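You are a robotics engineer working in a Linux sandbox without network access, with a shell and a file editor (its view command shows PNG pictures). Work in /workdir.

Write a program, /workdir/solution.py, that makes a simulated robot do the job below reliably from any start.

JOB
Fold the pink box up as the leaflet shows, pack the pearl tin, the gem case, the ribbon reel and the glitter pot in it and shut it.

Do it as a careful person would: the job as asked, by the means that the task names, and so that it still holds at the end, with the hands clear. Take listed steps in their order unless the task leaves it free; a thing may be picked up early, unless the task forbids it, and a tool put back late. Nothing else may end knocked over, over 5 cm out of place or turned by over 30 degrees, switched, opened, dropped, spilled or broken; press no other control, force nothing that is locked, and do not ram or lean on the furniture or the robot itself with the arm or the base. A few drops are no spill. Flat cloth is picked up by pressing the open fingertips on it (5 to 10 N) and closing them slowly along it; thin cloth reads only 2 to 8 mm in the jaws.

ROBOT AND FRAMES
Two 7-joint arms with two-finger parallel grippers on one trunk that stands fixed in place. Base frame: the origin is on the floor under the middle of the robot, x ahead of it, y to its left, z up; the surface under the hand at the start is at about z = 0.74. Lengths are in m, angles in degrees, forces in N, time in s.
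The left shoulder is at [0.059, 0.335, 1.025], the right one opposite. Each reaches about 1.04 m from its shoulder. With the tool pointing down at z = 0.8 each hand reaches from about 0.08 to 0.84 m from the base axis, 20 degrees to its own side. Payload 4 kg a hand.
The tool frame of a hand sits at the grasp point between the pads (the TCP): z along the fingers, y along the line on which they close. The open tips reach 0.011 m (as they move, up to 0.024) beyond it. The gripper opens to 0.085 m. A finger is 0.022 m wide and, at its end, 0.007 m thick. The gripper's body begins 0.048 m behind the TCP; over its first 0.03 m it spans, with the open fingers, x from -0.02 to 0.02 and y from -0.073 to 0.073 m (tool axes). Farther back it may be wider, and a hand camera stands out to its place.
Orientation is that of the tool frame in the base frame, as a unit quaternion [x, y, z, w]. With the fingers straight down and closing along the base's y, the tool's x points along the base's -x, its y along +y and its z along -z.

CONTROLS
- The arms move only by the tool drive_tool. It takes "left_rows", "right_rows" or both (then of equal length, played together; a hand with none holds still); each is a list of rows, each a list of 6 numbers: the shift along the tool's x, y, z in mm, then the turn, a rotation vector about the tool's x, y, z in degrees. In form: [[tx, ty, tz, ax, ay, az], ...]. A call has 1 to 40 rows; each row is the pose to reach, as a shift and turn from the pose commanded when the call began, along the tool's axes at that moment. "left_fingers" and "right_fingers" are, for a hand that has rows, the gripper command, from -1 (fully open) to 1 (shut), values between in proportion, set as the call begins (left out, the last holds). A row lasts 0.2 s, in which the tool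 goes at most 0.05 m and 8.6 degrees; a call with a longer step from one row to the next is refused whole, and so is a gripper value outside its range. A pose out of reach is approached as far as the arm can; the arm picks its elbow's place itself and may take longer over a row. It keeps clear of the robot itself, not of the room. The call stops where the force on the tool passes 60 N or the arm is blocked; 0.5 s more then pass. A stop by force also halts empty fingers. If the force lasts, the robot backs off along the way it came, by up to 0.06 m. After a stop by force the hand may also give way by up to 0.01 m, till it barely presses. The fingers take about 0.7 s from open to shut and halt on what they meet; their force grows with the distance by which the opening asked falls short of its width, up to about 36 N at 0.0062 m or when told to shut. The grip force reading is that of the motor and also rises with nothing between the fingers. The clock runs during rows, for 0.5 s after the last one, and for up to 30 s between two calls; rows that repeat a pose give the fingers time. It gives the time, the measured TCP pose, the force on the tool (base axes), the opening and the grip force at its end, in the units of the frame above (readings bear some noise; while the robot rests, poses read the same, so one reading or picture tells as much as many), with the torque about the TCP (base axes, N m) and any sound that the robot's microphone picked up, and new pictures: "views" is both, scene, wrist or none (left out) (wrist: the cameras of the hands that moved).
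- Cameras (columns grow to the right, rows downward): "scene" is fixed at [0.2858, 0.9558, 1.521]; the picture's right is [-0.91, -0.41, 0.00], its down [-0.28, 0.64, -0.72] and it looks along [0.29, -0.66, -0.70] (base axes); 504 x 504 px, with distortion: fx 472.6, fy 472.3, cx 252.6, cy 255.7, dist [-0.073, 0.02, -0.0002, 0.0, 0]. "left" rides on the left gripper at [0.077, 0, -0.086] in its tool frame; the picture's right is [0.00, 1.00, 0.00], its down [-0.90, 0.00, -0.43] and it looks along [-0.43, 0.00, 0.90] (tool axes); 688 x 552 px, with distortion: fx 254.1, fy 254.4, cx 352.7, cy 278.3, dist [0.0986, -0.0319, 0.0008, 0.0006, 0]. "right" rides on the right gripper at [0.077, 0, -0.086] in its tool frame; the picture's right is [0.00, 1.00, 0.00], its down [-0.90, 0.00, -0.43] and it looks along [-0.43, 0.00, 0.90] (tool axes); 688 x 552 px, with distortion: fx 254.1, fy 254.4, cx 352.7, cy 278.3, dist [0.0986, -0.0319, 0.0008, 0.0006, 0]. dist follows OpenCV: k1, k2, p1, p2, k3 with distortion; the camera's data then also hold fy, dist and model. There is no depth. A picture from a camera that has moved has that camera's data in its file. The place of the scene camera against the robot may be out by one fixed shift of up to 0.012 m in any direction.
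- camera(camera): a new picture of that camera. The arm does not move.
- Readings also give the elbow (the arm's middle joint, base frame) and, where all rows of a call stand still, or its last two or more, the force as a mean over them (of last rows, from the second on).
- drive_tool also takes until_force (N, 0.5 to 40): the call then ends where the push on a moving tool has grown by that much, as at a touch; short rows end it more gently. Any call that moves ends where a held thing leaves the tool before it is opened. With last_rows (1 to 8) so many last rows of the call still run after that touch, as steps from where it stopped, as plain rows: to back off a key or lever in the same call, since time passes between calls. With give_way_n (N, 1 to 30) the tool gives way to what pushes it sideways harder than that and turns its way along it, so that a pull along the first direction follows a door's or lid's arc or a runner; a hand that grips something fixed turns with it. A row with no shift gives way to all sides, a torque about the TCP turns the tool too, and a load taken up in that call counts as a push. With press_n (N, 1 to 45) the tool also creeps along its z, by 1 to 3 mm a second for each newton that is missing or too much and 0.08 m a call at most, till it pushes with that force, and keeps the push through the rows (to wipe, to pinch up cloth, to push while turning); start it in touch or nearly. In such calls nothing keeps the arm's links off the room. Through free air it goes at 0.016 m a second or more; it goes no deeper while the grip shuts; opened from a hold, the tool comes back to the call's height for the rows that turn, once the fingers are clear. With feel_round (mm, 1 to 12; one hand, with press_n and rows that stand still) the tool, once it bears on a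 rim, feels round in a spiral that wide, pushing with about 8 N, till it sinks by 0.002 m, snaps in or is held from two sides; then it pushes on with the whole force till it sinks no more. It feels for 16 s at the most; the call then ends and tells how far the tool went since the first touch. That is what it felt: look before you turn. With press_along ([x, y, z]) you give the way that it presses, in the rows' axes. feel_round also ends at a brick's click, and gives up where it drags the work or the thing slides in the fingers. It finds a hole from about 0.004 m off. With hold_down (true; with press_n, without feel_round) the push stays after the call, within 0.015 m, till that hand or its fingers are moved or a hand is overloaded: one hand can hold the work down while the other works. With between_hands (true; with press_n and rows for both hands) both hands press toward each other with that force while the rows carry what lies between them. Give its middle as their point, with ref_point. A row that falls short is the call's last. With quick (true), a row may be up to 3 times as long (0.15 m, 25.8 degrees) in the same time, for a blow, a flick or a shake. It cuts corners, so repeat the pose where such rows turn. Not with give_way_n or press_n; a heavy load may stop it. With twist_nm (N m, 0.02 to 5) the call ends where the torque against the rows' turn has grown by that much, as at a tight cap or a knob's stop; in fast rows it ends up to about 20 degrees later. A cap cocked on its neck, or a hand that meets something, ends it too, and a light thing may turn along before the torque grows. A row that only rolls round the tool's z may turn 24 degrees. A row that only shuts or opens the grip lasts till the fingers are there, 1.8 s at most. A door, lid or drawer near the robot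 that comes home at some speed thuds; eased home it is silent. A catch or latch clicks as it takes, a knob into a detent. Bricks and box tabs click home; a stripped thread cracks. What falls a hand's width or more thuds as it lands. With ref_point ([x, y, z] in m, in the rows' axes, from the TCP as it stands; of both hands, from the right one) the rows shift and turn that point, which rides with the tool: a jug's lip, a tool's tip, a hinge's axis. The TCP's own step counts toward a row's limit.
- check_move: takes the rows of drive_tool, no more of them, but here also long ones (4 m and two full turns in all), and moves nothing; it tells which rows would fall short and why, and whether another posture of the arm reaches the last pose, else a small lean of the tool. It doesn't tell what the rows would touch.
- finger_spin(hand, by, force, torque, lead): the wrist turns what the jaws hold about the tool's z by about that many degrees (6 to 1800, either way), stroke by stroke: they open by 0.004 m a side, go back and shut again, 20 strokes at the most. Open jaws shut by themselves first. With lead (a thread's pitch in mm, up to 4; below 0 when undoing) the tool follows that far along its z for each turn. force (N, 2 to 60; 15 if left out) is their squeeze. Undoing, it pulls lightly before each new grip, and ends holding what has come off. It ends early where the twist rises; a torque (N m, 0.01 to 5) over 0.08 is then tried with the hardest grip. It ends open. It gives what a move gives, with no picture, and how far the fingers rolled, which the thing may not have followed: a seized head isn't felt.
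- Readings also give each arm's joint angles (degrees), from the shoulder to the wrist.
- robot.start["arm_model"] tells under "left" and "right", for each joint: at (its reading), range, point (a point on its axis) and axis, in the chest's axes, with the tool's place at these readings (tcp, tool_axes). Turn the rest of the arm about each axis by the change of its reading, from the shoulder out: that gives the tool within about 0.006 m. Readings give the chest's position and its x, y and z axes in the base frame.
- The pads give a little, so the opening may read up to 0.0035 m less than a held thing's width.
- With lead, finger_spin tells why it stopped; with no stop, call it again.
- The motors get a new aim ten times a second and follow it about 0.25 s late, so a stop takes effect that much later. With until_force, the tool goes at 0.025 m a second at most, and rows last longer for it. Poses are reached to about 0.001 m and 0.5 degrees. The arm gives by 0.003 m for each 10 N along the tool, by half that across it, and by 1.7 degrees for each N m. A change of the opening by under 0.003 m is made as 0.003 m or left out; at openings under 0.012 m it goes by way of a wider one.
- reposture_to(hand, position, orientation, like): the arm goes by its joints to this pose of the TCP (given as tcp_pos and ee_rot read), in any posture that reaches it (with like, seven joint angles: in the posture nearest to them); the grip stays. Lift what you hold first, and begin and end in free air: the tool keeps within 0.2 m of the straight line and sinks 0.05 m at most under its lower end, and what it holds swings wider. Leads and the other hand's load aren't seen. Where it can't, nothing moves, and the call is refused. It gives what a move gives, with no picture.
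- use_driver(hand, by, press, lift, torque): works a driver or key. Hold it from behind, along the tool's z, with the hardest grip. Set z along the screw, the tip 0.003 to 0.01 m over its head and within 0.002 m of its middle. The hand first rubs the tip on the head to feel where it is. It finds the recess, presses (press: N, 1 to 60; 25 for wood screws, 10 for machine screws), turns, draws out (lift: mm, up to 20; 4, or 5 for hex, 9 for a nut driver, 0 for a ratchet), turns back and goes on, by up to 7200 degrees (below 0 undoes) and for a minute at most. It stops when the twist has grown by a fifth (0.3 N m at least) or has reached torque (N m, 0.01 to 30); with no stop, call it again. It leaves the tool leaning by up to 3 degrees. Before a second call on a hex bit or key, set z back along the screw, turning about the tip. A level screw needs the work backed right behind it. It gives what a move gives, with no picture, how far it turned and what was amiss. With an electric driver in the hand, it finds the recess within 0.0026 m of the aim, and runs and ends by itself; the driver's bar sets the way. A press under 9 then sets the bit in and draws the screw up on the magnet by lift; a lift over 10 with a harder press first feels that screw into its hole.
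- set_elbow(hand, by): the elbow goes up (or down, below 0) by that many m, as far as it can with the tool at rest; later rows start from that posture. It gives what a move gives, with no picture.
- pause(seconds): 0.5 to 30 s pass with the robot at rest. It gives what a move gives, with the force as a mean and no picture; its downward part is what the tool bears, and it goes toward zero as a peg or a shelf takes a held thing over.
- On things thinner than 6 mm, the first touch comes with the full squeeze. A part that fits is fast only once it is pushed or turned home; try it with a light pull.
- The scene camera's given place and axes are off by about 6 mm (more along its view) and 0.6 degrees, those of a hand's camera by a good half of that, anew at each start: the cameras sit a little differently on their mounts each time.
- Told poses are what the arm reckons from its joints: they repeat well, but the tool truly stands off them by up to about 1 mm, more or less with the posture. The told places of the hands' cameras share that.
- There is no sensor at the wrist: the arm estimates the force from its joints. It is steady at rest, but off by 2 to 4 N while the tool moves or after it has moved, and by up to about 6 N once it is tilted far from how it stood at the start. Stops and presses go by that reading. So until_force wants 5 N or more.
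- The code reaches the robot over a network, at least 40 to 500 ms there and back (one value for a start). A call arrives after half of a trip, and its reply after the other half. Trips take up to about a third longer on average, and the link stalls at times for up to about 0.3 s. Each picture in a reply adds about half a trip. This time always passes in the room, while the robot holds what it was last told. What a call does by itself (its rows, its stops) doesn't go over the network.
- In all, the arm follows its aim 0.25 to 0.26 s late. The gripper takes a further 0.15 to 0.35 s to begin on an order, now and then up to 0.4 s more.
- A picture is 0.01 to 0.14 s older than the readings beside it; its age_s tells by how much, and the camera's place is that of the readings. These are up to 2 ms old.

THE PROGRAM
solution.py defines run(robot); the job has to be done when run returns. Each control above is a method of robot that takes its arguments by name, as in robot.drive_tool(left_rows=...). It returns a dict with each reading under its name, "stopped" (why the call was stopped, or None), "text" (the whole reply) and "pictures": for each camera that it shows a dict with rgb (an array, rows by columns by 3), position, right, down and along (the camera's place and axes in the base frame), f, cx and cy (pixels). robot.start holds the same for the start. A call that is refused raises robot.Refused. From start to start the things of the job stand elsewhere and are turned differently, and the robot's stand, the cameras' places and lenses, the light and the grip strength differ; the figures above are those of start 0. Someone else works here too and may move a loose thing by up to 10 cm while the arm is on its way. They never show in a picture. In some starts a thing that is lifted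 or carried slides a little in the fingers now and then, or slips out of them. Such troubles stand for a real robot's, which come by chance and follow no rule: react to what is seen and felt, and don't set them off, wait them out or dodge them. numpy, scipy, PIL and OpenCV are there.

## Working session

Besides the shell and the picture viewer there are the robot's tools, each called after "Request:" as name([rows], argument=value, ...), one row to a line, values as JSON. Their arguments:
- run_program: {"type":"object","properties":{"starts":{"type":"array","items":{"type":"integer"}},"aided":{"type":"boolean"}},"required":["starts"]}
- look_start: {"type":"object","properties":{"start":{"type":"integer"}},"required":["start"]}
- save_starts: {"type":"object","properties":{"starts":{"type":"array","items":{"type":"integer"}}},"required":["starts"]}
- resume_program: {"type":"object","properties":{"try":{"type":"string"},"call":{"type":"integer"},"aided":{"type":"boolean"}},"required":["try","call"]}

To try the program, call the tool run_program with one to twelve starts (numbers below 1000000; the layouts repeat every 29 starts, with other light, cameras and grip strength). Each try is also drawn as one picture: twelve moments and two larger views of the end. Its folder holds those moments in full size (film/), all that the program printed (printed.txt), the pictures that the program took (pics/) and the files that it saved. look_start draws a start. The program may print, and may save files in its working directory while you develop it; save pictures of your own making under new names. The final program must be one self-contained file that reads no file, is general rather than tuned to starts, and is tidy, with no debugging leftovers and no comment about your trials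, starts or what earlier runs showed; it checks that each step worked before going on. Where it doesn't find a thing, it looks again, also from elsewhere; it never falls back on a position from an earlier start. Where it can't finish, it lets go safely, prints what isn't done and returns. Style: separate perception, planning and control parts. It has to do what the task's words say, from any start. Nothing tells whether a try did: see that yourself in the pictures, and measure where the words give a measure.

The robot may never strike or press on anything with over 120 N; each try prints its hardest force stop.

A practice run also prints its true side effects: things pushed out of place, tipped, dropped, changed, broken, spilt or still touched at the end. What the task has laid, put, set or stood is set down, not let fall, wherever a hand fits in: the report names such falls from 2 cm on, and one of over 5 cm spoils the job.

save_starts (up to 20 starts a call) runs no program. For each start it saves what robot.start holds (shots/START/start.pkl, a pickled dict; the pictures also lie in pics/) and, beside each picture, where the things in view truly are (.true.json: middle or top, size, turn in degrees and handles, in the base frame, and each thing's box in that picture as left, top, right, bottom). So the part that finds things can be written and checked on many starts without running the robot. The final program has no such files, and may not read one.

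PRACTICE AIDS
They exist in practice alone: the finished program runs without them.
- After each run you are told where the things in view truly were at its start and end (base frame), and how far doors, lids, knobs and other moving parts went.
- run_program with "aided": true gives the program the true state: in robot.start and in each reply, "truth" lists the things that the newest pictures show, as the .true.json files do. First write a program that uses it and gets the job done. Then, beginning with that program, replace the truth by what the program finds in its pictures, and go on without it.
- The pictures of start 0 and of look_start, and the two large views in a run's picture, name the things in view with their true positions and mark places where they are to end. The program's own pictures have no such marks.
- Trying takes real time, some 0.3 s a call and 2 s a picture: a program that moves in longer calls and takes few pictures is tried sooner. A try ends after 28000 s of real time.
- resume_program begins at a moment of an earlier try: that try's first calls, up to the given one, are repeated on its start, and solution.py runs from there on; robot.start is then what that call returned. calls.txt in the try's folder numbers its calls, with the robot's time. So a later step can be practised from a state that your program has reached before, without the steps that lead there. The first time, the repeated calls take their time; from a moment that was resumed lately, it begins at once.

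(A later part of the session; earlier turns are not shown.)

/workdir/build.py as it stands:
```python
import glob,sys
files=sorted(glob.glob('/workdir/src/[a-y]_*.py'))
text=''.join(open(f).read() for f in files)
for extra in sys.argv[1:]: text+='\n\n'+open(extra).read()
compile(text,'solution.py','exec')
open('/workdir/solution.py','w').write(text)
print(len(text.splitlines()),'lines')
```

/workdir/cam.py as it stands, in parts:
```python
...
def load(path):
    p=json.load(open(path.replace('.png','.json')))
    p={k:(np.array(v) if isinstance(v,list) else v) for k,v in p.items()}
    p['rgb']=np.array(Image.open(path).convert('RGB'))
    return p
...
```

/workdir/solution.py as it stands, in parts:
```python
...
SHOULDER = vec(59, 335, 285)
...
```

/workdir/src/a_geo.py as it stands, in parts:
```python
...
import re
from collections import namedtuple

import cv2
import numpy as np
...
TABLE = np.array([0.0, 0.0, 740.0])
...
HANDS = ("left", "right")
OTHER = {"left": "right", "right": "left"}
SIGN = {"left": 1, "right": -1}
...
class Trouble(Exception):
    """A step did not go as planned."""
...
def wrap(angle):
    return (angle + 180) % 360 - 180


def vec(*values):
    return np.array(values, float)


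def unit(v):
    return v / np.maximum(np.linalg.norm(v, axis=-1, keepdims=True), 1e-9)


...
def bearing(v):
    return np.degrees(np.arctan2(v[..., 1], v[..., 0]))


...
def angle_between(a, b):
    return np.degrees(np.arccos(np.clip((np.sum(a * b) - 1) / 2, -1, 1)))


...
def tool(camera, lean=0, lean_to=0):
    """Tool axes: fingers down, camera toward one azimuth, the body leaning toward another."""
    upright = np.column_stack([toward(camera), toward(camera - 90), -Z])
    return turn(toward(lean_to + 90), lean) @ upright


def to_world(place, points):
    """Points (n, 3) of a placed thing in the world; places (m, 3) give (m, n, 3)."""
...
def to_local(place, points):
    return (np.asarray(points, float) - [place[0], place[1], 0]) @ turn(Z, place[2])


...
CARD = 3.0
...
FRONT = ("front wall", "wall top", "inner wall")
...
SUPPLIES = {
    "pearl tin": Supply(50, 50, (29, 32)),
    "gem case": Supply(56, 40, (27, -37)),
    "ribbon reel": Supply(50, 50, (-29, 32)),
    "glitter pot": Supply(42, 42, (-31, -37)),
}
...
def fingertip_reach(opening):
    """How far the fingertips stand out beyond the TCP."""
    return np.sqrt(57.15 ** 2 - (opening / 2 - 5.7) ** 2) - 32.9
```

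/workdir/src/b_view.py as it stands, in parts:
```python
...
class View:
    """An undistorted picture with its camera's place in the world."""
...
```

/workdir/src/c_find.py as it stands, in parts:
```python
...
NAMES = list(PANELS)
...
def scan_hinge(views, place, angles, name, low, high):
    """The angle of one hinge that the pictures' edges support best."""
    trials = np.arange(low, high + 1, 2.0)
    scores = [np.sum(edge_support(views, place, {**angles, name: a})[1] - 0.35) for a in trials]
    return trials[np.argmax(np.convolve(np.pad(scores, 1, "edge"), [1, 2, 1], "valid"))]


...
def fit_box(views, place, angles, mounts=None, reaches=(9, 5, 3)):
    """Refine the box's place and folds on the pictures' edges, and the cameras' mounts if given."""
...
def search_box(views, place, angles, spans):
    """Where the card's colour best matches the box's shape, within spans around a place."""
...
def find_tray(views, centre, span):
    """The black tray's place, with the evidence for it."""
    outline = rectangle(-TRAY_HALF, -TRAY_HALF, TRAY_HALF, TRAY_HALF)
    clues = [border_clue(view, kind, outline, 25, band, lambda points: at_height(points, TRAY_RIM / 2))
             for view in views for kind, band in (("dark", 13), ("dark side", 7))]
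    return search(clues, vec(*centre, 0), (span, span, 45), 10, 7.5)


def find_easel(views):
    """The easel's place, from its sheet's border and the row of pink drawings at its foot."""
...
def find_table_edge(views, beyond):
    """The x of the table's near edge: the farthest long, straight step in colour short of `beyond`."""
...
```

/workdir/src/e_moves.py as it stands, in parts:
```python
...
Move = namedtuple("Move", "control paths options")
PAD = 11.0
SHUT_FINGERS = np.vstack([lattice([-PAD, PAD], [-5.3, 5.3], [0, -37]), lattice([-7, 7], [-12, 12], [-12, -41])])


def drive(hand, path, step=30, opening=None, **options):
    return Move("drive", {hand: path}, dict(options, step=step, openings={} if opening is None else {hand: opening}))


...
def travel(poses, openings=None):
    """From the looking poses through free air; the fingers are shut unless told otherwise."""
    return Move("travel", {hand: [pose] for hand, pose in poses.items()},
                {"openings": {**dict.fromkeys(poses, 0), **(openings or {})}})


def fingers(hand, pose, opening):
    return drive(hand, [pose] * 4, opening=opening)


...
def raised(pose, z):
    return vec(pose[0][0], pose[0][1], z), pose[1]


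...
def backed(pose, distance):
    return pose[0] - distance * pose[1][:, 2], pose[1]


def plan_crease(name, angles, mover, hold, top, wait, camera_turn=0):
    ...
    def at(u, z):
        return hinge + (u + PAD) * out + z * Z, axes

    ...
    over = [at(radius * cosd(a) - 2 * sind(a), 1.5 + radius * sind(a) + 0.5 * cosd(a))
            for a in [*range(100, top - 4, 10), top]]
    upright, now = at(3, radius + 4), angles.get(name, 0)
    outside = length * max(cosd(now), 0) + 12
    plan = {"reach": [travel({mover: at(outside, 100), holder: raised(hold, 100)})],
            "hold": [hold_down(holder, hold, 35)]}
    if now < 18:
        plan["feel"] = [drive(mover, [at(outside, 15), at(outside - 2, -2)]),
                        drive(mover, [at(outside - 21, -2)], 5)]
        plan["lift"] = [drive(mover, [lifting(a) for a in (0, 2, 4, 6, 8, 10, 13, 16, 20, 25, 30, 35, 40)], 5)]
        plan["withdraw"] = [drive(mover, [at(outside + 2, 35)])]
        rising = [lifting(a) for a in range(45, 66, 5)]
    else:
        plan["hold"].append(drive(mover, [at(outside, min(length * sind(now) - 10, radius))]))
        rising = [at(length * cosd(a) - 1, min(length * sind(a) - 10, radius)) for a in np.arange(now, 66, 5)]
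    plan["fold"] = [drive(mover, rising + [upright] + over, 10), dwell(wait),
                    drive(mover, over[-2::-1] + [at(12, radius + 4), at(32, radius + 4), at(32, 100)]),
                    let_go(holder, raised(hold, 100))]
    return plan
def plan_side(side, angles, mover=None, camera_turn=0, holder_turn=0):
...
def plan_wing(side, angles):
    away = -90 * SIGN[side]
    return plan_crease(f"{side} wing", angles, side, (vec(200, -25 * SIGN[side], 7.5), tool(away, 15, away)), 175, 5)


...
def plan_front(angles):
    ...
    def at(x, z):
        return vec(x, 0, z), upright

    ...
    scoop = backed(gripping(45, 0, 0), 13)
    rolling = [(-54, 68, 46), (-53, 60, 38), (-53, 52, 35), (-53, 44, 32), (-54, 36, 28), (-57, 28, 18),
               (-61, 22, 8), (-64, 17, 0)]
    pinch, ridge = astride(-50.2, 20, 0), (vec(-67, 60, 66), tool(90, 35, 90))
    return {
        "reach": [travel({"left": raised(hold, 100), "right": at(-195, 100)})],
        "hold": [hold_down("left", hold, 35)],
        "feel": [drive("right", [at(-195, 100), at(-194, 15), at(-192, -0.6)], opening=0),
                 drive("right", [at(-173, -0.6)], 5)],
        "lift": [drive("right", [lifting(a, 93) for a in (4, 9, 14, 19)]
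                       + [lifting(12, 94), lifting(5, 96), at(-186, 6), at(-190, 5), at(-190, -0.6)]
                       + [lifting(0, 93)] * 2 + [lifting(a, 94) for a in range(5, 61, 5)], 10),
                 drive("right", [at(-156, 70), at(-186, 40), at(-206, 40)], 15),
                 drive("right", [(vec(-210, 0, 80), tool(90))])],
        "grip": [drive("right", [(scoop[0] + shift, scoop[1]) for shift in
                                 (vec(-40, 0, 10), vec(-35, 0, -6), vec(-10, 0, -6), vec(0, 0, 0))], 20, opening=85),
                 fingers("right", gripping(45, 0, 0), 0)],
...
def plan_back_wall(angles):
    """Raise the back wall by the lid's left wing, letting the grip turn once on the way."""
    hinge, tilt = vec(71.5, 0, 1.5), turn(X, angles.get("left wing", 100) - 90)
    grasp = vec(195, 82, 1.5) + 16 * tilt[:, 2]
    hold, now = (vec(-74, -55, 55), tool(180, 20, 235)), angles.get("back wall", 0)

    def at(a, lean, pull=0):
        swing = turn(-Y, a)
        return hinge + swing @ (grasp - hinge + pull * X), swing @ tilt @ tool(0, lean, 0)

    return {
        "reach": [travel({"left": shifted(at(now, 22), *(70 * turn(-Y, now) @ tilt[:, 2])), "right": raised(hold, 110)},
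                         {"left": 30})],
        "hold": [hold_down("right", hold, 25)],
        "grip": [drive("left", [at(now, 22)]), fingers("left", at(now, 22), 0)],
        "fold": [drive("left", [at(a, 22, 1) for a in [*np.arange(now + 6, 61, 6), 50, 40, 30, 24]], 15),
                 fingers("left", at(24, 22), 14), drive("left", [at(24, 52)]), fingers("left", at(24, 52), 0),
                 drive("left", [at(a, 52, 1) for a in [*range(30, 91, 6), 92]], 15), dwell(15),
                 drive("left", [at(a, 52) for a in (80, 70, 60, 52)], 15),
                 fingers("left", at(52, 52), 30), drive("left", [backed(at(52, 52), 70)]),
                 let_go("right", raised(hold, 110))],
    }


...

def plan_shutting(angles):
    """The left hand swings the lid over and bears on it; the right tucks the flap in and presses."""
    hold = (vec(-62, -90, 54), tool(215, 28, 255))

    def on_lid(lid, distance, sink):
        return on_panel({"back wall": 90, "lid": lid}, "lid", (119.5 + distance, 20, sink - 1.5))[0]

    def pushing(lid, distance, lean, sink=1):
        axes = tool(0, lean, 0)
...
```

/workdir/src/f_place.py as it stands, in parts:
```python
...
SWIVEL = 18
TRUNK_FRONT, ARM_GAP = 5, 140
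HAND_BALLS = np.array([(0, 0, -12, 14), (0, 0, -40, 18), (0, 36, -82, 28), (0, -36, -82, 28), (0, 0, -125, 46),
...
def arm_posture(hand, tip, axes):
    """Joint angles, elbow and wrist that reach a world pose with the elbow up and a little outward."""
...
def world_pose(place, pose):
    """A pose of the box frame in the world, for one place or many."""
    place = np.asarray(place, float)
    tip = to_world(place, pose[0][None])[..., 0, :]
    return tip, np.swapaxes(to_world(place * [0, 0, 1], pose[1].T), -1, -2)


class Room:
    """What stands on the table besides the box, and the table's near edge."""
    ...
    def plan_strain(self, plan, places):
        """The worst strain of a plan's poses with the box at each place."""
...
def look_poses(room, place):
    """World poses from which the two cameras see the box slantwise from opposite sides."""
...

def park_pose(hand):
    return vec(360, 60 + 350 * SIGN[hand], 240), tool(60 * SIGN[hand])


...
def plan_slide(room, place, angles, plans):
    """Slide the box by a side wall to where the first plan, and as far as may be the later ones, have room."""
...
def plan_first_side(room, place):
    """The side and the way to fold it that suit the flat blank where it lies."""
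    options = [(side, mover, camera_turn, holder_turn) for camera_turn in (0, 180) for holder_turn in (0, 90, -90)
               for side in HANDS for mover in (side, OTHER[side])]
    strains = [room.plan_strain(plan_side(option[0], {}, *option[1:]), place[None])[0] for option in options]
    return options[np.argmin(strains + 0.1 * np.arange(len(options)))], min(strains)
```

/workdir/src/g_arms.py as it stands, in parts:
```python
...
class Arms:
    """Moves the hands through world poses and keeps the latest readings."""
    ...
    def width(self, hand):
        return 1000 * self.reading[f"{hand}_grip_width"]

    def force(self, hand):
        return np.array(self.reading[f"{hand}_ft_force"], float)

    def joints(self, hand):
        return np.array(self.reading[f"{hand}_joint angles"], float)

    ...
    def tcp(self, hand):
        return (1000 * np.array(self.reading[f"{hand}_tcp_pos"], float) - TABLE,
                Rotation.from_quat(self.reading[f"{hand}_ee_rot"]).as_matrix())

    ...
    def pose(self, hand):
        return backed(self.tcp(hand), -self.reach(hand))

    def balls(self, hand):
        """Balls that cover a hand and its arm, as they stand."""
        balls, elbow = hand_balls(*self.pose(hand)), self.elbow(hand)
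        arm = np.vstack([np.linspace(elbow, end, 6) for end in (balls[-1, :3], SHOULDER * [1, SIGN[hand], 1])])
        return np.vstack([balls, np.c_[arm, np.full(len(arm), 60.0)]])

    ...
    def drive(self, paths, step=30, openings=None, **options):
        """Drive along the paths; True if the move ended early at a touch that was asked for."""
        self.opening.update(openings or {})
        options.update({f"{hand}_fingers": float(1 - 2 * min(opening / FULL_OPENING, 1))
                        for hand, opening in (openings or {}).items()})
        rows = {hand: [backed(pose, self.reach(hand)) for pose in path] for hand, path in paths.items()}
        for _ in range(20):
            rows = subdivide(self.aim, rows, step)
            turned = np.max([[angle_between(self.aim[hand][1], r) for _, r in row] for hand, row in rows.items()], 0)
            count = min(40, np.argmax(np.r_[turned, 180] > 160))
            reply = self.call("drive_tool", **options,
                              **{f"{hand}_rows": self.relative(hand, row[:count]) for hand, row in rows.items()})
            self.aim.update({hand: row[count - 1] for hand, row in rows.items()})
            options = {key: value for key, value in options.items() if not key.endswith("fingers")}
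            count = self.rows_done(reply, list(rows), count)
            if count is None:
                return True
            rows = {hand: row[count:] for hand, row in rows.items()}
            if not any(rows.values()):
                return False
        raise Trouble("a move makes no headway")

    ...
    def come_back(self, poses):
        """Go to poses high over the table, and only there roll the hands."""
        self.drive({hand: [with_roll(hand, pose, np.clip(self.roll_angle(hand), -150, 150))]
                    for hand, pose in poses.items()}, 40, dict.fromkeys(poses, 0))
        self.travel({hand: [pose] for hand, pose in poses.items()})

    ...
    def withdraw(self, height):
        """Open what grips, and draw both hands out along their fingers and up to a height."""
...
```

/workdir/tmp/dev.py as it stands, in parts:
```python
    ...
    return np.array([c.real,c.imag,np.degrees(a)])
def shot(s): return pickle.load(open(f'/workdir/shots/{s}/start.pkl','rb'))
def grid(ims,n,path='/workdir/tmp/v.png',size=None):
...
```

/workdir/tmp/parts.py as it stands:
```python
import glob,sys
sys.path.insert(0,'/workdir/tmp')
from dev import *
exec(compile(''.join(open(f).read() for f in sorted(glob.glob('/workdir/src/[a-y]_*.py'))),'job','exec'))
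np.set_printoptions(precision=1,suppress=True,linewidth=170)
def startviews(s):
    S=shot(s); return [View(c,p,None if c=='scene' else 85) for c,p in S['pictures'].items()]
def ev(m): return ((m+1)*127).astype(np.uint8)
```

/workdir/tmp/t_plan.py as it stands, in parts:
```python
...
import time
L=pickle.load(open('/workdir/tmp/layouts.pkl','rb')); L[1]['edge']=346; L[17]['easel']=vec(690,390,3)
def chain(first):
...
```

```bash
cd /workdir; sed -i 's/TRUNK_FRONT, ARM_GAP = 5, 140/TRUNK_FRONT, ARM_GAP = 5, 120/' src/f_place.py; ls runs/057_start7/pics; df -h /workdir | tail -1; du -sh runs; nproc; free -g | head -2; python3 tmp/t_plan.py 0 1 2 3 4 5 6 7 8 9 10 11 12 13 14 15 16 17 18 19 20 21 22 23 24 25 26 27 28
```

```text
000_left.json
000_left.png
000_right.json
000_right.png
000_scene.json
000_scene.png
002_left.json
002_left.png
003_left.json
003_left.png
005_left.json
005_left.png
006_left.json
006_left.png
009_right.json
009_right.png
011_right.json
011_right.png
012_right.json
012_right.png
014_right.json
014_right.png
017_left.json
017_left.png
017_right.json
017_right.png
017_scene.json
017_scene.png
023_scene.json
023_scene.png
029_scene.json
029_scene.png
033_scene.json
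033_scene.png
038_scene.json
038_scene.png
044_scene.json
044_scene.png
048_scene.json
048_scene.png
/dev/vda        252G  1.8G   80G   3% /
242M	runs
2
               total        used        free      shared  buff/cache   available
Mem:               3           0           3           0           0           3
0 [520 167  13] ll(0, 0) 0 |rbe 33>0 [400 167   3] l9 3s
1 [530 141  78] rl(0, -90) 3 |side2 33>0 [485  81  -2] l19 |flap 86>0 [440  81  18] l5 3s
2 [565 209 -39] ll(0, 90) 0 |side2 10>0 [430 179   1] l11 |rw 17>0 [400 179   1] l3 4s
3 [473  16   4] ll(0, 0) 0 |side2 7>0 [518  46  -6] l4 |lw 55>0 [398  46   9] l9 4s
4 [520 155 -32] ll(0, 90) 0 |side2 13>0 [490 155  -2] l7 |lw 33>0 [400 155   3] l7 3s
5 [474 222 -32] ll(0, 90) 0 |side2 6>0 [564 177  -7] l7 |rbe 40>0 [399 162   3] l12 3s
6 [459 120  -9] ll(0, 0) 0 |side2 12>0 [429 180   1] l5 |rfe 4>0 [429 135   6] l4 |flap 4>0 [399 150   1] l3 5s
7 [381 155  12] rr(0, 0) 0 |lfe 14>0 [486  80  -3] l8 |flap 88>0 [396 125   2] l7 3s
8 [498 170 125] lr(0, 0) 0 |side2 121>0 [438 140   0] l26 |rfe 5>0 [438 125   5] l2 |flap 18>0 [393 110  10] l4 3s
9 [382 194  -4] ll(0, 0) 0 |lfe 13>0 [517 119  -4] l11 |lw 42>0 [397 134   1] l9 2s
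10 [401 259   9] ll(0, 0) 0 |lfe 14>0 [431 169  -6] l7 |rfe 12>0 [431 199   4] l3 |lw 24>0 [401 199  -1] l3 3s
11 [508  93 -30] ll(0, 90) 0 |side2 14>0 [463 108   0] l7 |flap 54>0 [403 168   0] l5 3s
12 [414 136 -20] ll(0, 90) 0 |side2 14>0 [459 136   0] l5 |rw 12>0 [399 151   0] l5 3s
13 [527 105  24] ll(0, 0) 0 |lfe 14>0 [512  45  -6] l7 |flap 130>0 [392 135   4] l9 3s
14 [478 159  -2] ll(0, 0) 0 |side2 19>0 [448 189   3] l4 |lw 29>0 [403 189  -2] l4 2s
15 [532 230 -16] ll(0, 0) 0 |rfe 10>0 [397 155   9] l10 |front 6>0 [412 155   4] l2 4s
16 [494 212 120] lr(0, 0) 0 |side2 146>0 [449 137   0] l25 |flap 32>0 [404 167   0] l4 4s
17 [400 143   3] ll(0, 0) 0 |side2 7>0 [475 128  -2] l6 |rw 14>0 [400 143   3] l6 3s
18 [456 265  51] ll(0, 0) 16 |side2 23>0 [441 265   1] l11 |rbe 27>0 [396 190   1] l6 2s
19 [432 195 -30] ll(0, 90) 0 |side2 5>0 [507 135  -5] l6 |lw 49>0 [402 135   0] l8 3s
20 [524 235 -46] ll(0, 0) 0 |rfe 6>0 [419 130   9] l12 |front 4>0 [419 175  -1] l4 2s
21 [442  52 118] lr(0, 0) 0 |side2 11>0 [472  52  -2] l27 |front 5>0 [412 142   3] l8 |flap 29>0 [367 127  13] l4 4s
22 [374 134 -12] ll(0, 90) 0 |side2 14>0 [509  44  -7] l10 |flap 130>0 [404 134   3] l8 4s
23 [500 104 -20] ll(0, 0) 0 |rfe 13>0 [425 134   5] l6 |shut 11>0 [380 149  -5] l4 4s
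24 [571 126 131] lr(0, 0) 0 |side2 145>0 [496  66  -4] l28 |flap 105>0 [451 186  16] l9 5s
25 [460 168 143] lr(0, 0) 0 |side2 100>0 [490  93  -2] l32 |rw 10>0 [400 138   3] l7 3s
26 [412  62 -13] ll(0, 90) 0 |side2 18>0 [487  77  -3] l6 |flap 90>0 [397 122   2] l7 5s
27 [419 163 -27] ll(0, 90) 0 |side2 7>0 [479  88  -2] l6 |flap 78>0 [404 193  -2] l8 4s
28 [489  61 -31] ll(0, 90) 0 |side2 13>0 [504  61  -6] l6 |lw 38>0 [399  61   9] l8 3s
```

```bash
cd /workdir; cat > src/h_job.py <<'E'


# ------------------------------------------------------------------------------------- the job

class Job:
    """What is known of the table, and the work on it."""

    def __init__(self, robot):
        self.arms = Arms(robot)
        self.mounts = {camera: np.zeros(6) for camera in ("scene", *HANDS)}
        self.place, self.angles, self.room, self.views = None, {}, None, []

    # Looking

    def view(self, camera, picture=None):
        picture = picture or self.arms.call("camera", camera=camera)["pictures"][camera]
        blockers = np.vstack([self.arms.balls(hand) for hand in HANDS if hand != camera])
        return View(camera, picture, self.arms.width(camera) if camera in HANDS else None, self.mounts[camera], blockers)

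    def survey(self):
        """Find the blank and what stands around it, and calibrate the cameras on the blank."""
        first = [self.view(camera, picture) for camera, picture in self.arms.reading["pictures"].items()]
        views = first
        for _ in range(3):
            place = search_box(views, vec(480, 100, 0), {}, (200, 280, 180))
            views = []
            for poses in survey_poses(place):
                self.arms.travel({hand: [pose] for hand, pose in poses.items()}, dict.fromkeys(HANDS, 0))
                views += [self.view(hand) for hand in HANDS]
            views.append(self.view("scene"))
            self.place, _, quality = fit_box(views, search_box(views, place, {}, (30, 30, 8)), {}, self.mounts)
            if quality > 0.75:
                break
            for mount in self.mounts.values():
                mount[:] = 0
            views = views[-3:]
        else:
            raise Trouble("the blank is not to be found")
        tray = find_tray(views[:2] + views[-1:], (470, -50), 330)[0]
        edge = find_table_edge(views, min(self.place[0] - 60, tray[0] - 70))
        self.room = Room(tray, find_easel(first + views[:2])[0], edge)

    def look(self, changed=()):
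        """Stand back and see where the box is and how the changed folds stand."""
        self.arms.come_back(look_poses(self.room, self.place))
        self.views = [self.view(hand) for hand in HANDS]
        self.place, self.angles = track_box(self.views, self.place, self.angles, changed)

    def glance(self, hands):
        """Make sure, right before touching it, that the box is still where it was."""
        self.place = confirm_box([self.view(hand) for hand in hands], self.place, self.angles)

    # Carrying plans out

    def perform(self, moves, place=None):
        for move in moves:
            paths = {hand: [world_pose(self.place if place is None else place, pose) for pose in path]
                     for hand, path in move.paths.items()}
            getattr(self.arms, move.control)(paths, **move.options)

    def take_hold(self, plan):
        self.perform(plan["reach"])
        self.glance(HANDS)
        self.perform(plan["hold"])

    def feel_edge(self, moves):
        """Push against a card edge, and correct the box's place by where it stopped the fingers."""
        self.perform(moves)
        (hand, before), (_, after) = (next(iter(move.paths.items())) for move in moves[-2:])
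        before, after = (to_world(self.place, path[-1][0]) for path in (before, after))
        outward = unit((before - after) * [1, 1, 0])
        offset = (self.arms.pose(hand)[0] - after) @ outward - FEEL_DEPTH
        if abs(offset) > 6:
            raise Trouble("the card's edge is not felt where it should be")
        self.place = self.place + offset * outward
        return hand, outward

    def check_grip(self, hand, low, high):
        if not low < self.arms.width(hand) < high:
            raise Trouble(f"the {hand} fingers closed to {self.arms.width(hand):.0f} mm")

    def make_room(self, plans):
        """Slide the box by one of its walls if the next plan has no room where it is."""
        strain = self.room.plan_strain(plans[0], self.place[None])[0]
        slide = plan_slide(self.room, self.place, self.angles, plans) if strain > 4 else None
        if slide is None or self.room.plan_strain(plans[0], slide.route[-1:])[0] > strain - 3:
            return
        hand, grip = slide.hand, slide.grip
        self.arms.come_back({OTHER[hand]: park_pose(OTHER[hand])})
        self.perform([travel({hand: backed(grip, 75)}, {hand: 34})])
        self.glance([hand])
        self.perform([drive(hand, [grip], 15), fingers(hand, grip, 0)])
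        self.check_grip(hand, 1, 6)
        self.arms.drive({hand: [world_pose(place, grip) for place in slide.route[1:]]}, 15)
        self.place = slide.route[-1]
        self.perform([fingers(hand, grip, 20), drive(hand, [backed(grip, 75)])])
        self.look()

    # The kinds of work

    def crease(self, plan):
        self.take_hold(plan)
        for _ in range(3 if "feel" in plan else 0):
            hand, outward = self.feel_edge(plan["feel"])
            self.perform(plan["lift"])
            if self.arms.force(hand) @ outward > 4:
                break
            self.perform(plan["withdraw"])
        else:
            if "feel" in plan:
                raise Trouble("the card's edge keeps slipping off the fingers")
        self.perform(plan["fold"])

    def fold_front(self, plan):
        self.take_hold(plan)
        if "feel" in plan:
            self.feel_edge(plan["feel"])
            self.perform(plan["lift"])
        if "grip" in plan:
            self.perform(plan["grip"])
            if not 1 < self.arms.width("right") < 6:
                self.perform(plan["miss"])
                raise Trouble("the inner wall is not between the fingers")
            self.perform(plan["crease"])
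        for phase in ("roll", "lock", "leave"):
            self.perform(plan[phase])

    def raise_back_wall(self, plan):
        self.take_hold(plan)
        self.perform(plan["grip"])
        self.check_grip("left", 1, 6)
        self.perform(plan["fold"])

    def shut(self, plan):
        self.take_hold(plan)
        for phase in ("swing", "tuck", "press", "leave"):
            self.perform(plan[phase])

    # Packing

    def pack(self, _):
        self.arms.come_back({"left": park_pose("left")})
        for name in SUPPLIES:
            for _ in range(5):
                try:
                    spot = self.find_supply(name)
                    if is_packed(self.place, spot):
                        break
                    self.put_in(name, spot)
                except Trouble as trouble:
                    print(f"{name}: {trouble}")
                    self.arms.withdraw(100)
            else:
                raise Trouble(f"the {name} is not packed")
        self.angles["packed"] = 1

    def find_supply(self, name):
        self.arms.come_back({"right": packing_view(self.place, self.room.tray)})
        return locate_supply([self.view("right")], name, self.place, self.angles, self.room.tray)

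    def put_in(self, name, spot):
        width = SUPPLIES[name].width
        plan = plan_supply(name, to_local(self.place, spot[:3]), spot[3] - self.place[2])
        self.perform(plan["reach"])
        self.perform(plan["lower"])
        self.arms.load["right"] = width
        for phase in ("grip", "lift", "carry", "set down"):
            self.perform(plan[phase])
            self.check_grip("right", width - 5, width + 3)
        self.arms.load["right"] = 0.0
        self.perform(plan["release"])

    # The whole

    def carry_out(self, step, later):
        for attempt in range(4):
            if step.is_done(self.angles, slack=6 * attempt):
                return
            try:
                self.make_room(plans_ahead([step, *later], self.angles))
                step.work(self, step.plan(self.angles))
            except Trouble as trouble:
                print(f"{step.title}: {trouble}")
                self.arms.withdraw(120)
            self.look(step.leaves)
        if not step.is_done(self.angles, slack=20):
            raise Trouble("it does not come right")


class Step(namedtuple("Step", "title plan work leaves")):
    """`leaves` gives, for each hinge, the usual angle after the step and the least that will do."""

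    def is_done(self, angles, slack):
        return all(angles.get(name, 0) >= least - slack * least / 90 for name, (_, least) in self.leaves.items())


def plans_ahead(steps, angles):
    plans = []
    for step in steps:
        plans.append(step.plan(angles))
        angles = {**angles, **{name: usual for name, (usual, _) in step.leaves.items()}}
    return plans


def list_steps(first_side, *first_way):
    second_side = OTHER[first_side]
    return [
        Step(f"fold up the {first_side} side", lambda angles: plan_side(first_side, angles, *first_way),
             Job.crease, {f"{first_side} side": (80, 70)}),
        Step(f"fold up the {second_side} side", partial(plan_side, second_side),
             Job.crease, {f"{second_side} side": (80, 70)}),
        *[Step(f"turn in the {side} front ear", partial(plan_ear, side, "front"),
               Job.crease, {f"{side} front ear": (77, 66)}) for side in HANDS],
        Step("roll the front wall and lock it", plan_front, Job.fold_front, dict.fromkeys(FRONT, (90, 78))),
        *[Step(f"turn in the {side} back ear", partial(plan_ear, side, "back"),
               Job.crease, {f"{side} back ear": (96, 86)}) for side in HANDS],
        *[Step(f"crease the {side} wing", partial(plan_wing, side),
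               Job.crease, {f"{side} wing": (100, 93)}) for side in HANDS],
        Step("crease the flap", plan_flap, Job.crease, {"flap": (50, 38)}),
        Step("raise the back wall", plan_back_wall, Job.raise_back_wall, {"back wall": (41, 30)}),
        Step("pack the supplies", plan_packing, Job.pack, {"packed": (1, 1)}),
        Step("shut the lid", plan_shutting, Job.shut, {"lid": (92, 85), "back wall": (88, 80), "flap": (86, 70)}),
    ]


def run(robot):
    job, steps = Job(robot), None
    try:
        job.survey()
        job.look()
        steps = list_steps(*plan_first_side(job.room, job.place)[0])
        while steps:
            job.carry_out(steps[0], steps[1:])
            steps.pop(0)
    except Trouble as trouble:
        print(f"Giving up: {trouble}. Not done:", ", ".join(step.title for step in steps) if steps else "everything")
        job.arms.withdraw(200)
E
python3 - <<'E'
s=open('/workdir/src/a_geo.py').read()
s=s.replace('from collections import namedtuple\n','from collections import namedtuple\nfrom functools import partial\n')
open('/workdir/src/a_geo.py','w').write(s)
s=open('/workdir/src/e_moves.py').read()
s=s.replace('PAD = 11.0\n','PAD = 11.0\nFEEL_DEPTH = 9.0\n')
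s=s.replace('''drive(mover, [at(outside - 21, -2)], 5)]''','''drive(mover, [at(outside - 12 - FEEL_DEPTH, -2)], 5)]''')
s=s.replace('''drive("right", [at(-173, -0.6)], 5)],''','''drive("right", [at(-182.5 + FEEL_DEPTH, -0.6)], 5)],''')
s=s.replace('''def plan_shutting(angles):''','''def plan_supply(name, foot, heading):
    """Carry a supply from where it stands, by its foot's middle and its long side's heading, to its slot."""
    supply = SUPPLIES[name]
    axes = tool((heading + 90) % 180 - 90 if supply.length > supply.width else 0)
    wide = supply.width + 16
    pick = foot + 7.5 * Z, axes
    grip = backed(pick, fingertip_reach(wide) - fingertip_reach(supply.width))
    slot = vec(*supply.slot, CARD + grip[0][2] - foot[2]), tool(0)
    return {
        "reach": [travel({"right": raised(pick, 75)}, {"right": wide})],
        "lower": [drive("right", [raised(pick, foot[2] + 28)]), drive("right", [pick], 10)],
        "grip": [fingers("right", grip, 0)],
        "lift": [drive("right", [raised(grip, 72)], 15)],
        "carry": [drive("right", [(vec(supply.slot[0], min(foot[1], -130), 72), slot[1]), raised(slot, 72)], 20)],
        "set down": [drive("right", [raised(slot, 24)], 15), drive("right", [slot], 4, until_force=8)],
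        "release": [fingers("right", slot, supply.width + 6), drive("right", [raised(slot, 90)], 20)],
    }


def plan_shutting(angles):''')
open('/workdir/src/e_moves.py','w').write(s)
s=open('/workdir/src/f_place.py').read()
s=s.replace('''def park_pose(hand):''','''def survey_poses(place):
    """Three pairs of world poses over the blank, the cameras a quarter turn farther round in each."""
    middle = np.clip(to_world(place, 55 * X), [400, -20, 0], [490, 220, 0])
    return [{hand: (middle + 140 * s * Y + 265 * Z, tool(180 + s * azimuth)) for hand, s in SIGN.items()}
            for azimuth in (90, 180, 255)]


def packing_view(place, tray):
    """A world pose from which the right camera sees both the tray and the inside of the box."""
    middle = 0.6 * tray[:2] + 0.4 * place[:2]
    return vec(*middle, 170), tool(0)


def park_pose(hand):''')
open('/workdir/src/f_place.py','w').write(s)
E
cat > src/d_track.py <<'E'


def track_box(views, place, angles, changed):
    return place, angles


def confirm_box(views, place, angles):
    return place


def locate_supply(views, name, place, angles, tray):
    return None


def is_packed(place, spot):
    return np.all(np.abs(to_local(place, spot[:3])[:2]) < [65, 80])
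E
cat > tmp/z_aided.py <<'E'
import pickle,os
TN={n:'pink box '+n.replace('wing','lid wing').replace('flap','lid flap') for n in NAMES[1:]}
SH={n:''.join(w[0] for w in n.split()).upper() if ' ' in n else n.upper() for n in NAMES[1:]}
class D: T={}; fresh={}; n=0; job=None
def true_state(T):
    A={n:T[t]['now'] for n,t in TN.items() if t in T}
    if 'pink box' not in T: return None,A
    b=T['pink box']; h=b['yaw']+90
    ax=[np.array(T[n]['axis'])*k for n,k in(('pink box left side',1),('pink box right side',-1)) if n in T]
    if ax: h=h+wrap(bearing(ax[0])-h)/2
    return vec(1000*b['centre'][0],1000*b['centre'][1],wrap(h)),A
_call=Arms.call
def call(self,control,**a):
    r=_call(self,control,**a)
    for t in r.get('truth') or []: D.T[t['name']]=t; D.fresh[t['name']]=t
    return r
Arms.call=call
_view=Job.view
def view(self,camera,picture=None):
    D.job=self
    picture=picture or self.arms.call("camera",camera=camera)["pictures"][camera]
    v=_view(self,camera,picture)
    v.rec=dict(camera=camera,picture={**picture,'rgb':cv2.imencode('.png',np.asarray(picture['rgb']))[1]},opening=self.arms.width(camera) if camera in HANDS else None,mount=self.mounts[camera].copy(),blockers=v.blockers)
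    return v
Job.view=view
def record(kind,views,**k):
    D.n+=1; pickle.dump(dict(kind=kind,views=[v.rec for v in views],T=dict(D.T),fresh=list(D.fresh),time=D.job.arms.reading['time'],**k),open(f'rec{D.n:03d}_{kind}.pkl','wb')); D.fresh={}
def fmt(A,names): return ' '.join(f"{SH[n]}={A[n]:.0f}" for n in names if n in A and n in SH)
def track_box(views,place,angles,changed):
    record('look',views,place=place,angles=dict(angles),changed=dict(changed))
    p,A=true_state(D.T)
    ch=[n for n in A if n in changed or abs(A[n]-angles.get(n,0))>8]
    print(f"{D.job.arms.reading['time']:.0f}s",np.round(p).astype(int),fmt(A,ch),'clicks %d'%D.job.arms.clicks if 'inner wall' in changed else '')
    return p,{**angles,**A}
def confirm_box(views,place,angles):
    record('glance',views,place=place,angles=dict(angles))
    p,A=true_state(D.T)
    if np.abs(p-place).max()>6: raise Trouble(f'moved {np.round(p-place)}')
    return place
def locate_supply(views,name,place,angles,tray):
    record('supply',views,place=place,angles=dict(angles),name=name,tray=tray)
    t=D.T[name]; return np.r_[1000*np.array(t['centre'])-TABLE-10*Z,t['yaw']]
_survey=Job.survey
def survey(self):
    _survey(self); p,_=true_state(D.T); r=self.room
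    print('survey err',np.round(self.place-p,1),'tray',np.round(r.tray),'easel',np.round(r.easel),'edge',r.edge)
Job.survey=survey
E
python3 build.py tmp/z_aided.py; python3 - <<'E'
import json
T=json.load(open('/workdir/shots/9/pics/000_right.true.json'))['things']
for t in T:
    if t['name'] in('gem case','pink box','pink box right side'): print(t)
E
```

```text
1484 lines
{'name': 'pink box', 'centre': [0.382, 0.194, 0.741], 'size': [0.173, 0.143, 0.003], 'yaw': -94.0, 'tilt': 0, 'foot_top_z': [0.74, 0.743], 'box': [603, 17, 761, 183]}
{'name': 'gem case', 'centre': [0.296, -0.114, 0.754], 'size': [0.056, 0.04, 0.02], 'yaw': 153.0, 'tilt': 0, 'foot_top_z': [0.744, 0.764], 'box': [415, -54, 491, 50]}
{'name': 'pink box right side', 'centre': [0.374, 0.083, 0.741], 'moves': 'turns', 'axis': [-1.0, 0.07, 0.0], 'pivot': [0.376, 0.107, 0.741], 'now': 0.0, 'shut_open': [90.0, 0.0], 'box': [565, 15, 671, 170]}
```

```bash
cd /workdir; cat > tmp/mock.py <<'E'
import sys,os,pickle,time
os.makedirs('/tmp/mock',exist_ok=True); os.chdir('/tmp/mock')
import glob
exec(compile(''.join(open(f).read() for f in sorted(glob.glob('/workdir/src/[a-y]_*.py'))),'job','exec'))
s=int(sys.argv[1]); L=pickle.load(open('/workdir/tmp/layouts.pkl','rb'))[s]
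class R:
    class Refused(Exception): pass
    def __init__(s_):
        s_.start=pickle.load(open(f'/workdir/shots/{s}/start.pkl','rb')); s_.r=dict(s_.start); s_.n=0
    def done(s_,dt):
        s_.r['time']+=dt; s_.n+=1; return {**s_.r,'text':'','stopped':None}
    def setp(s_,h,p,A):
        s_.r[h+'_tcp_pos']=p; s_.r[h+'_ee_rot']=Rotation.from_matrix(A).as_quat()
        j,e,w=arm_posture(h,1000*p-TABLE+24*A[:,2],A); old=s_.r[h+'_joint angles'][6]; j[6]=old+wrap(j[6]-old)
        if abs(j[6])>174 or j[3]>145 or j[5]>117 or np.linalg.norm(w-SHOULDER*[1,SIGN[h],1])>734: print('  LIMIT',h,np.round(j),round(s_.r['time']))
        s_.r[h+'_joint angles']=j; s_.r[h+'_elbow']=(e+TABLE)/1000
    def drive_tool(s_,**a):
        for h in HANDS:
            rows=a.get(h+'_rows')
            if rows is None: continue
            n=len(rows); assert 1<=n<=40
            p=np.array(s_.r[h+'_tcp_pos']); A=Rotation.from_quat(s_.r[h+'_ee_rot']).as_matrix(); prev=(p,A)
            for row in rows:
                now=(p+A@row[:3]/1000,A@Rotation.from_rotvec(row[3:],degrees=True).as_matrix())
                assert np.linalg.norm(now[0]-prev[0])<=.05 and angle_between(now[1],prev[1])<=(24 if not any(row[:5]) else 8.6),row
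                prev=now; s_.setp(h,*now)
            if h+'_fingers' in a: assert -1<=a[h+'_fingers']<=1; s_.r[h+'_grip_width']=(1-a[h+'_fingers'])*.0425
        return s_.done(.2*n+.8)
    def camera(s_,camera): return s_.done(.3)
    def pause(s_,seconds): return s_.done(seconds)
    def reposture_to(s_,**a): print('repost'); return s_.done(4)
def survey(self):
    for poses in survey_poses(L['box']): self.arms.travel({hand: [pose] for hand, pose in poses.items()}, dict.fromkeys(HANDS, 0))
    self.place=L['box'].copy(); self.room=Room(L['tray'],L['easel'],L['edge'])
Job.survey=survey; Job.view=lambda s,c:None
Job.check_grip=lambda *a:None
def feel(self,moves): self.perform(moves); return 'left',X
Job.feel_edge=feel; Arms.force=lambda s,h:vec(9,0,0)
_w=Arms.width; Arms.width=lambda s,h:max(_w(s,h),3)
def track_box(views,place,angles,changed):
    print(round(robot.r['time']),np.round(place),list(changed)); return place,{**angles,**{k:v[0] for k,v in dict(changed).items()}}
confirm_box=lambda v,p,a:p
seen={}
def locate_supply(views,name,place,angles,tray):
    seen[name]=seen.get(name,0)+1
    return np.r_[to_world(tray,vec(42,42,4)),tray[2]] if seen[name]==1 else np.r_[to_world(place,vec(0,0,3)),0]
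robot=R(); run(robot); print(robot.n,'calls',robot.r['time'])
E
python3 tmp/mock.py 9; python3 tmp/mock.py 25 | tail -32
```

```text
13 [382. 194.  -4.] []
54 [382. 194.  -4.] ['left side']
93 [382. 194.  -4.] ['right side']
116 [517. 119.  -4.] []
138 [517. 119.  -4.] ['left front ear']
158 [517. 119.  -4.] ['right front ear']
228 [517. 119.  -4.] ['front wall', 'wall top', 'inner wall']
262 [517. 119.  -4.] ['left back ear']
296 [517. 119.  -4.] ['right back ear']
317 [397. 134.   1.] []
347 [397. 134.   1.] ['left wing']
377 [397. 134.   1.] ['right wing']
402 [397. 134.   1.] ['flap']
459 [397. 134.   1.] ['back wall']
565 [397. 134.   1.] ['packed']
625 [397. 134.   1.] ['lid', 'back wall', 'flap']
293 calls 625.4000000000002
13 [460. 168. 143.] []
61 [460. 168. 143.] ['left side']
92 [490.  93.  -2.] []
131 [490.  93.  -2.] ['right side']
153 [490.  93.  -2.] ['left front ear']
173 [490.  93.  -2.] ['right front ear']
244 [490.  93.  -2.] ['front wall', 'wall top', 'inner wall']
278 [490.  93.  -2.] ['left back ear']
312 [490.  93.  -2.] ['right back ear']
342 [490.  93.  -2.] ['left wing']
363 [400. 138.   3.] []
393 [400. 138.   3.] ['right wing']
418 [400. 138.   3.] ['flap']
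474 [400. 138.   3.] ['back wall']
580 [400. 138.   3.] ['packed']
641 [400. 138.   3.] ['lid', 'back wall', 'flap']
295 calls 641.2000000000004
```

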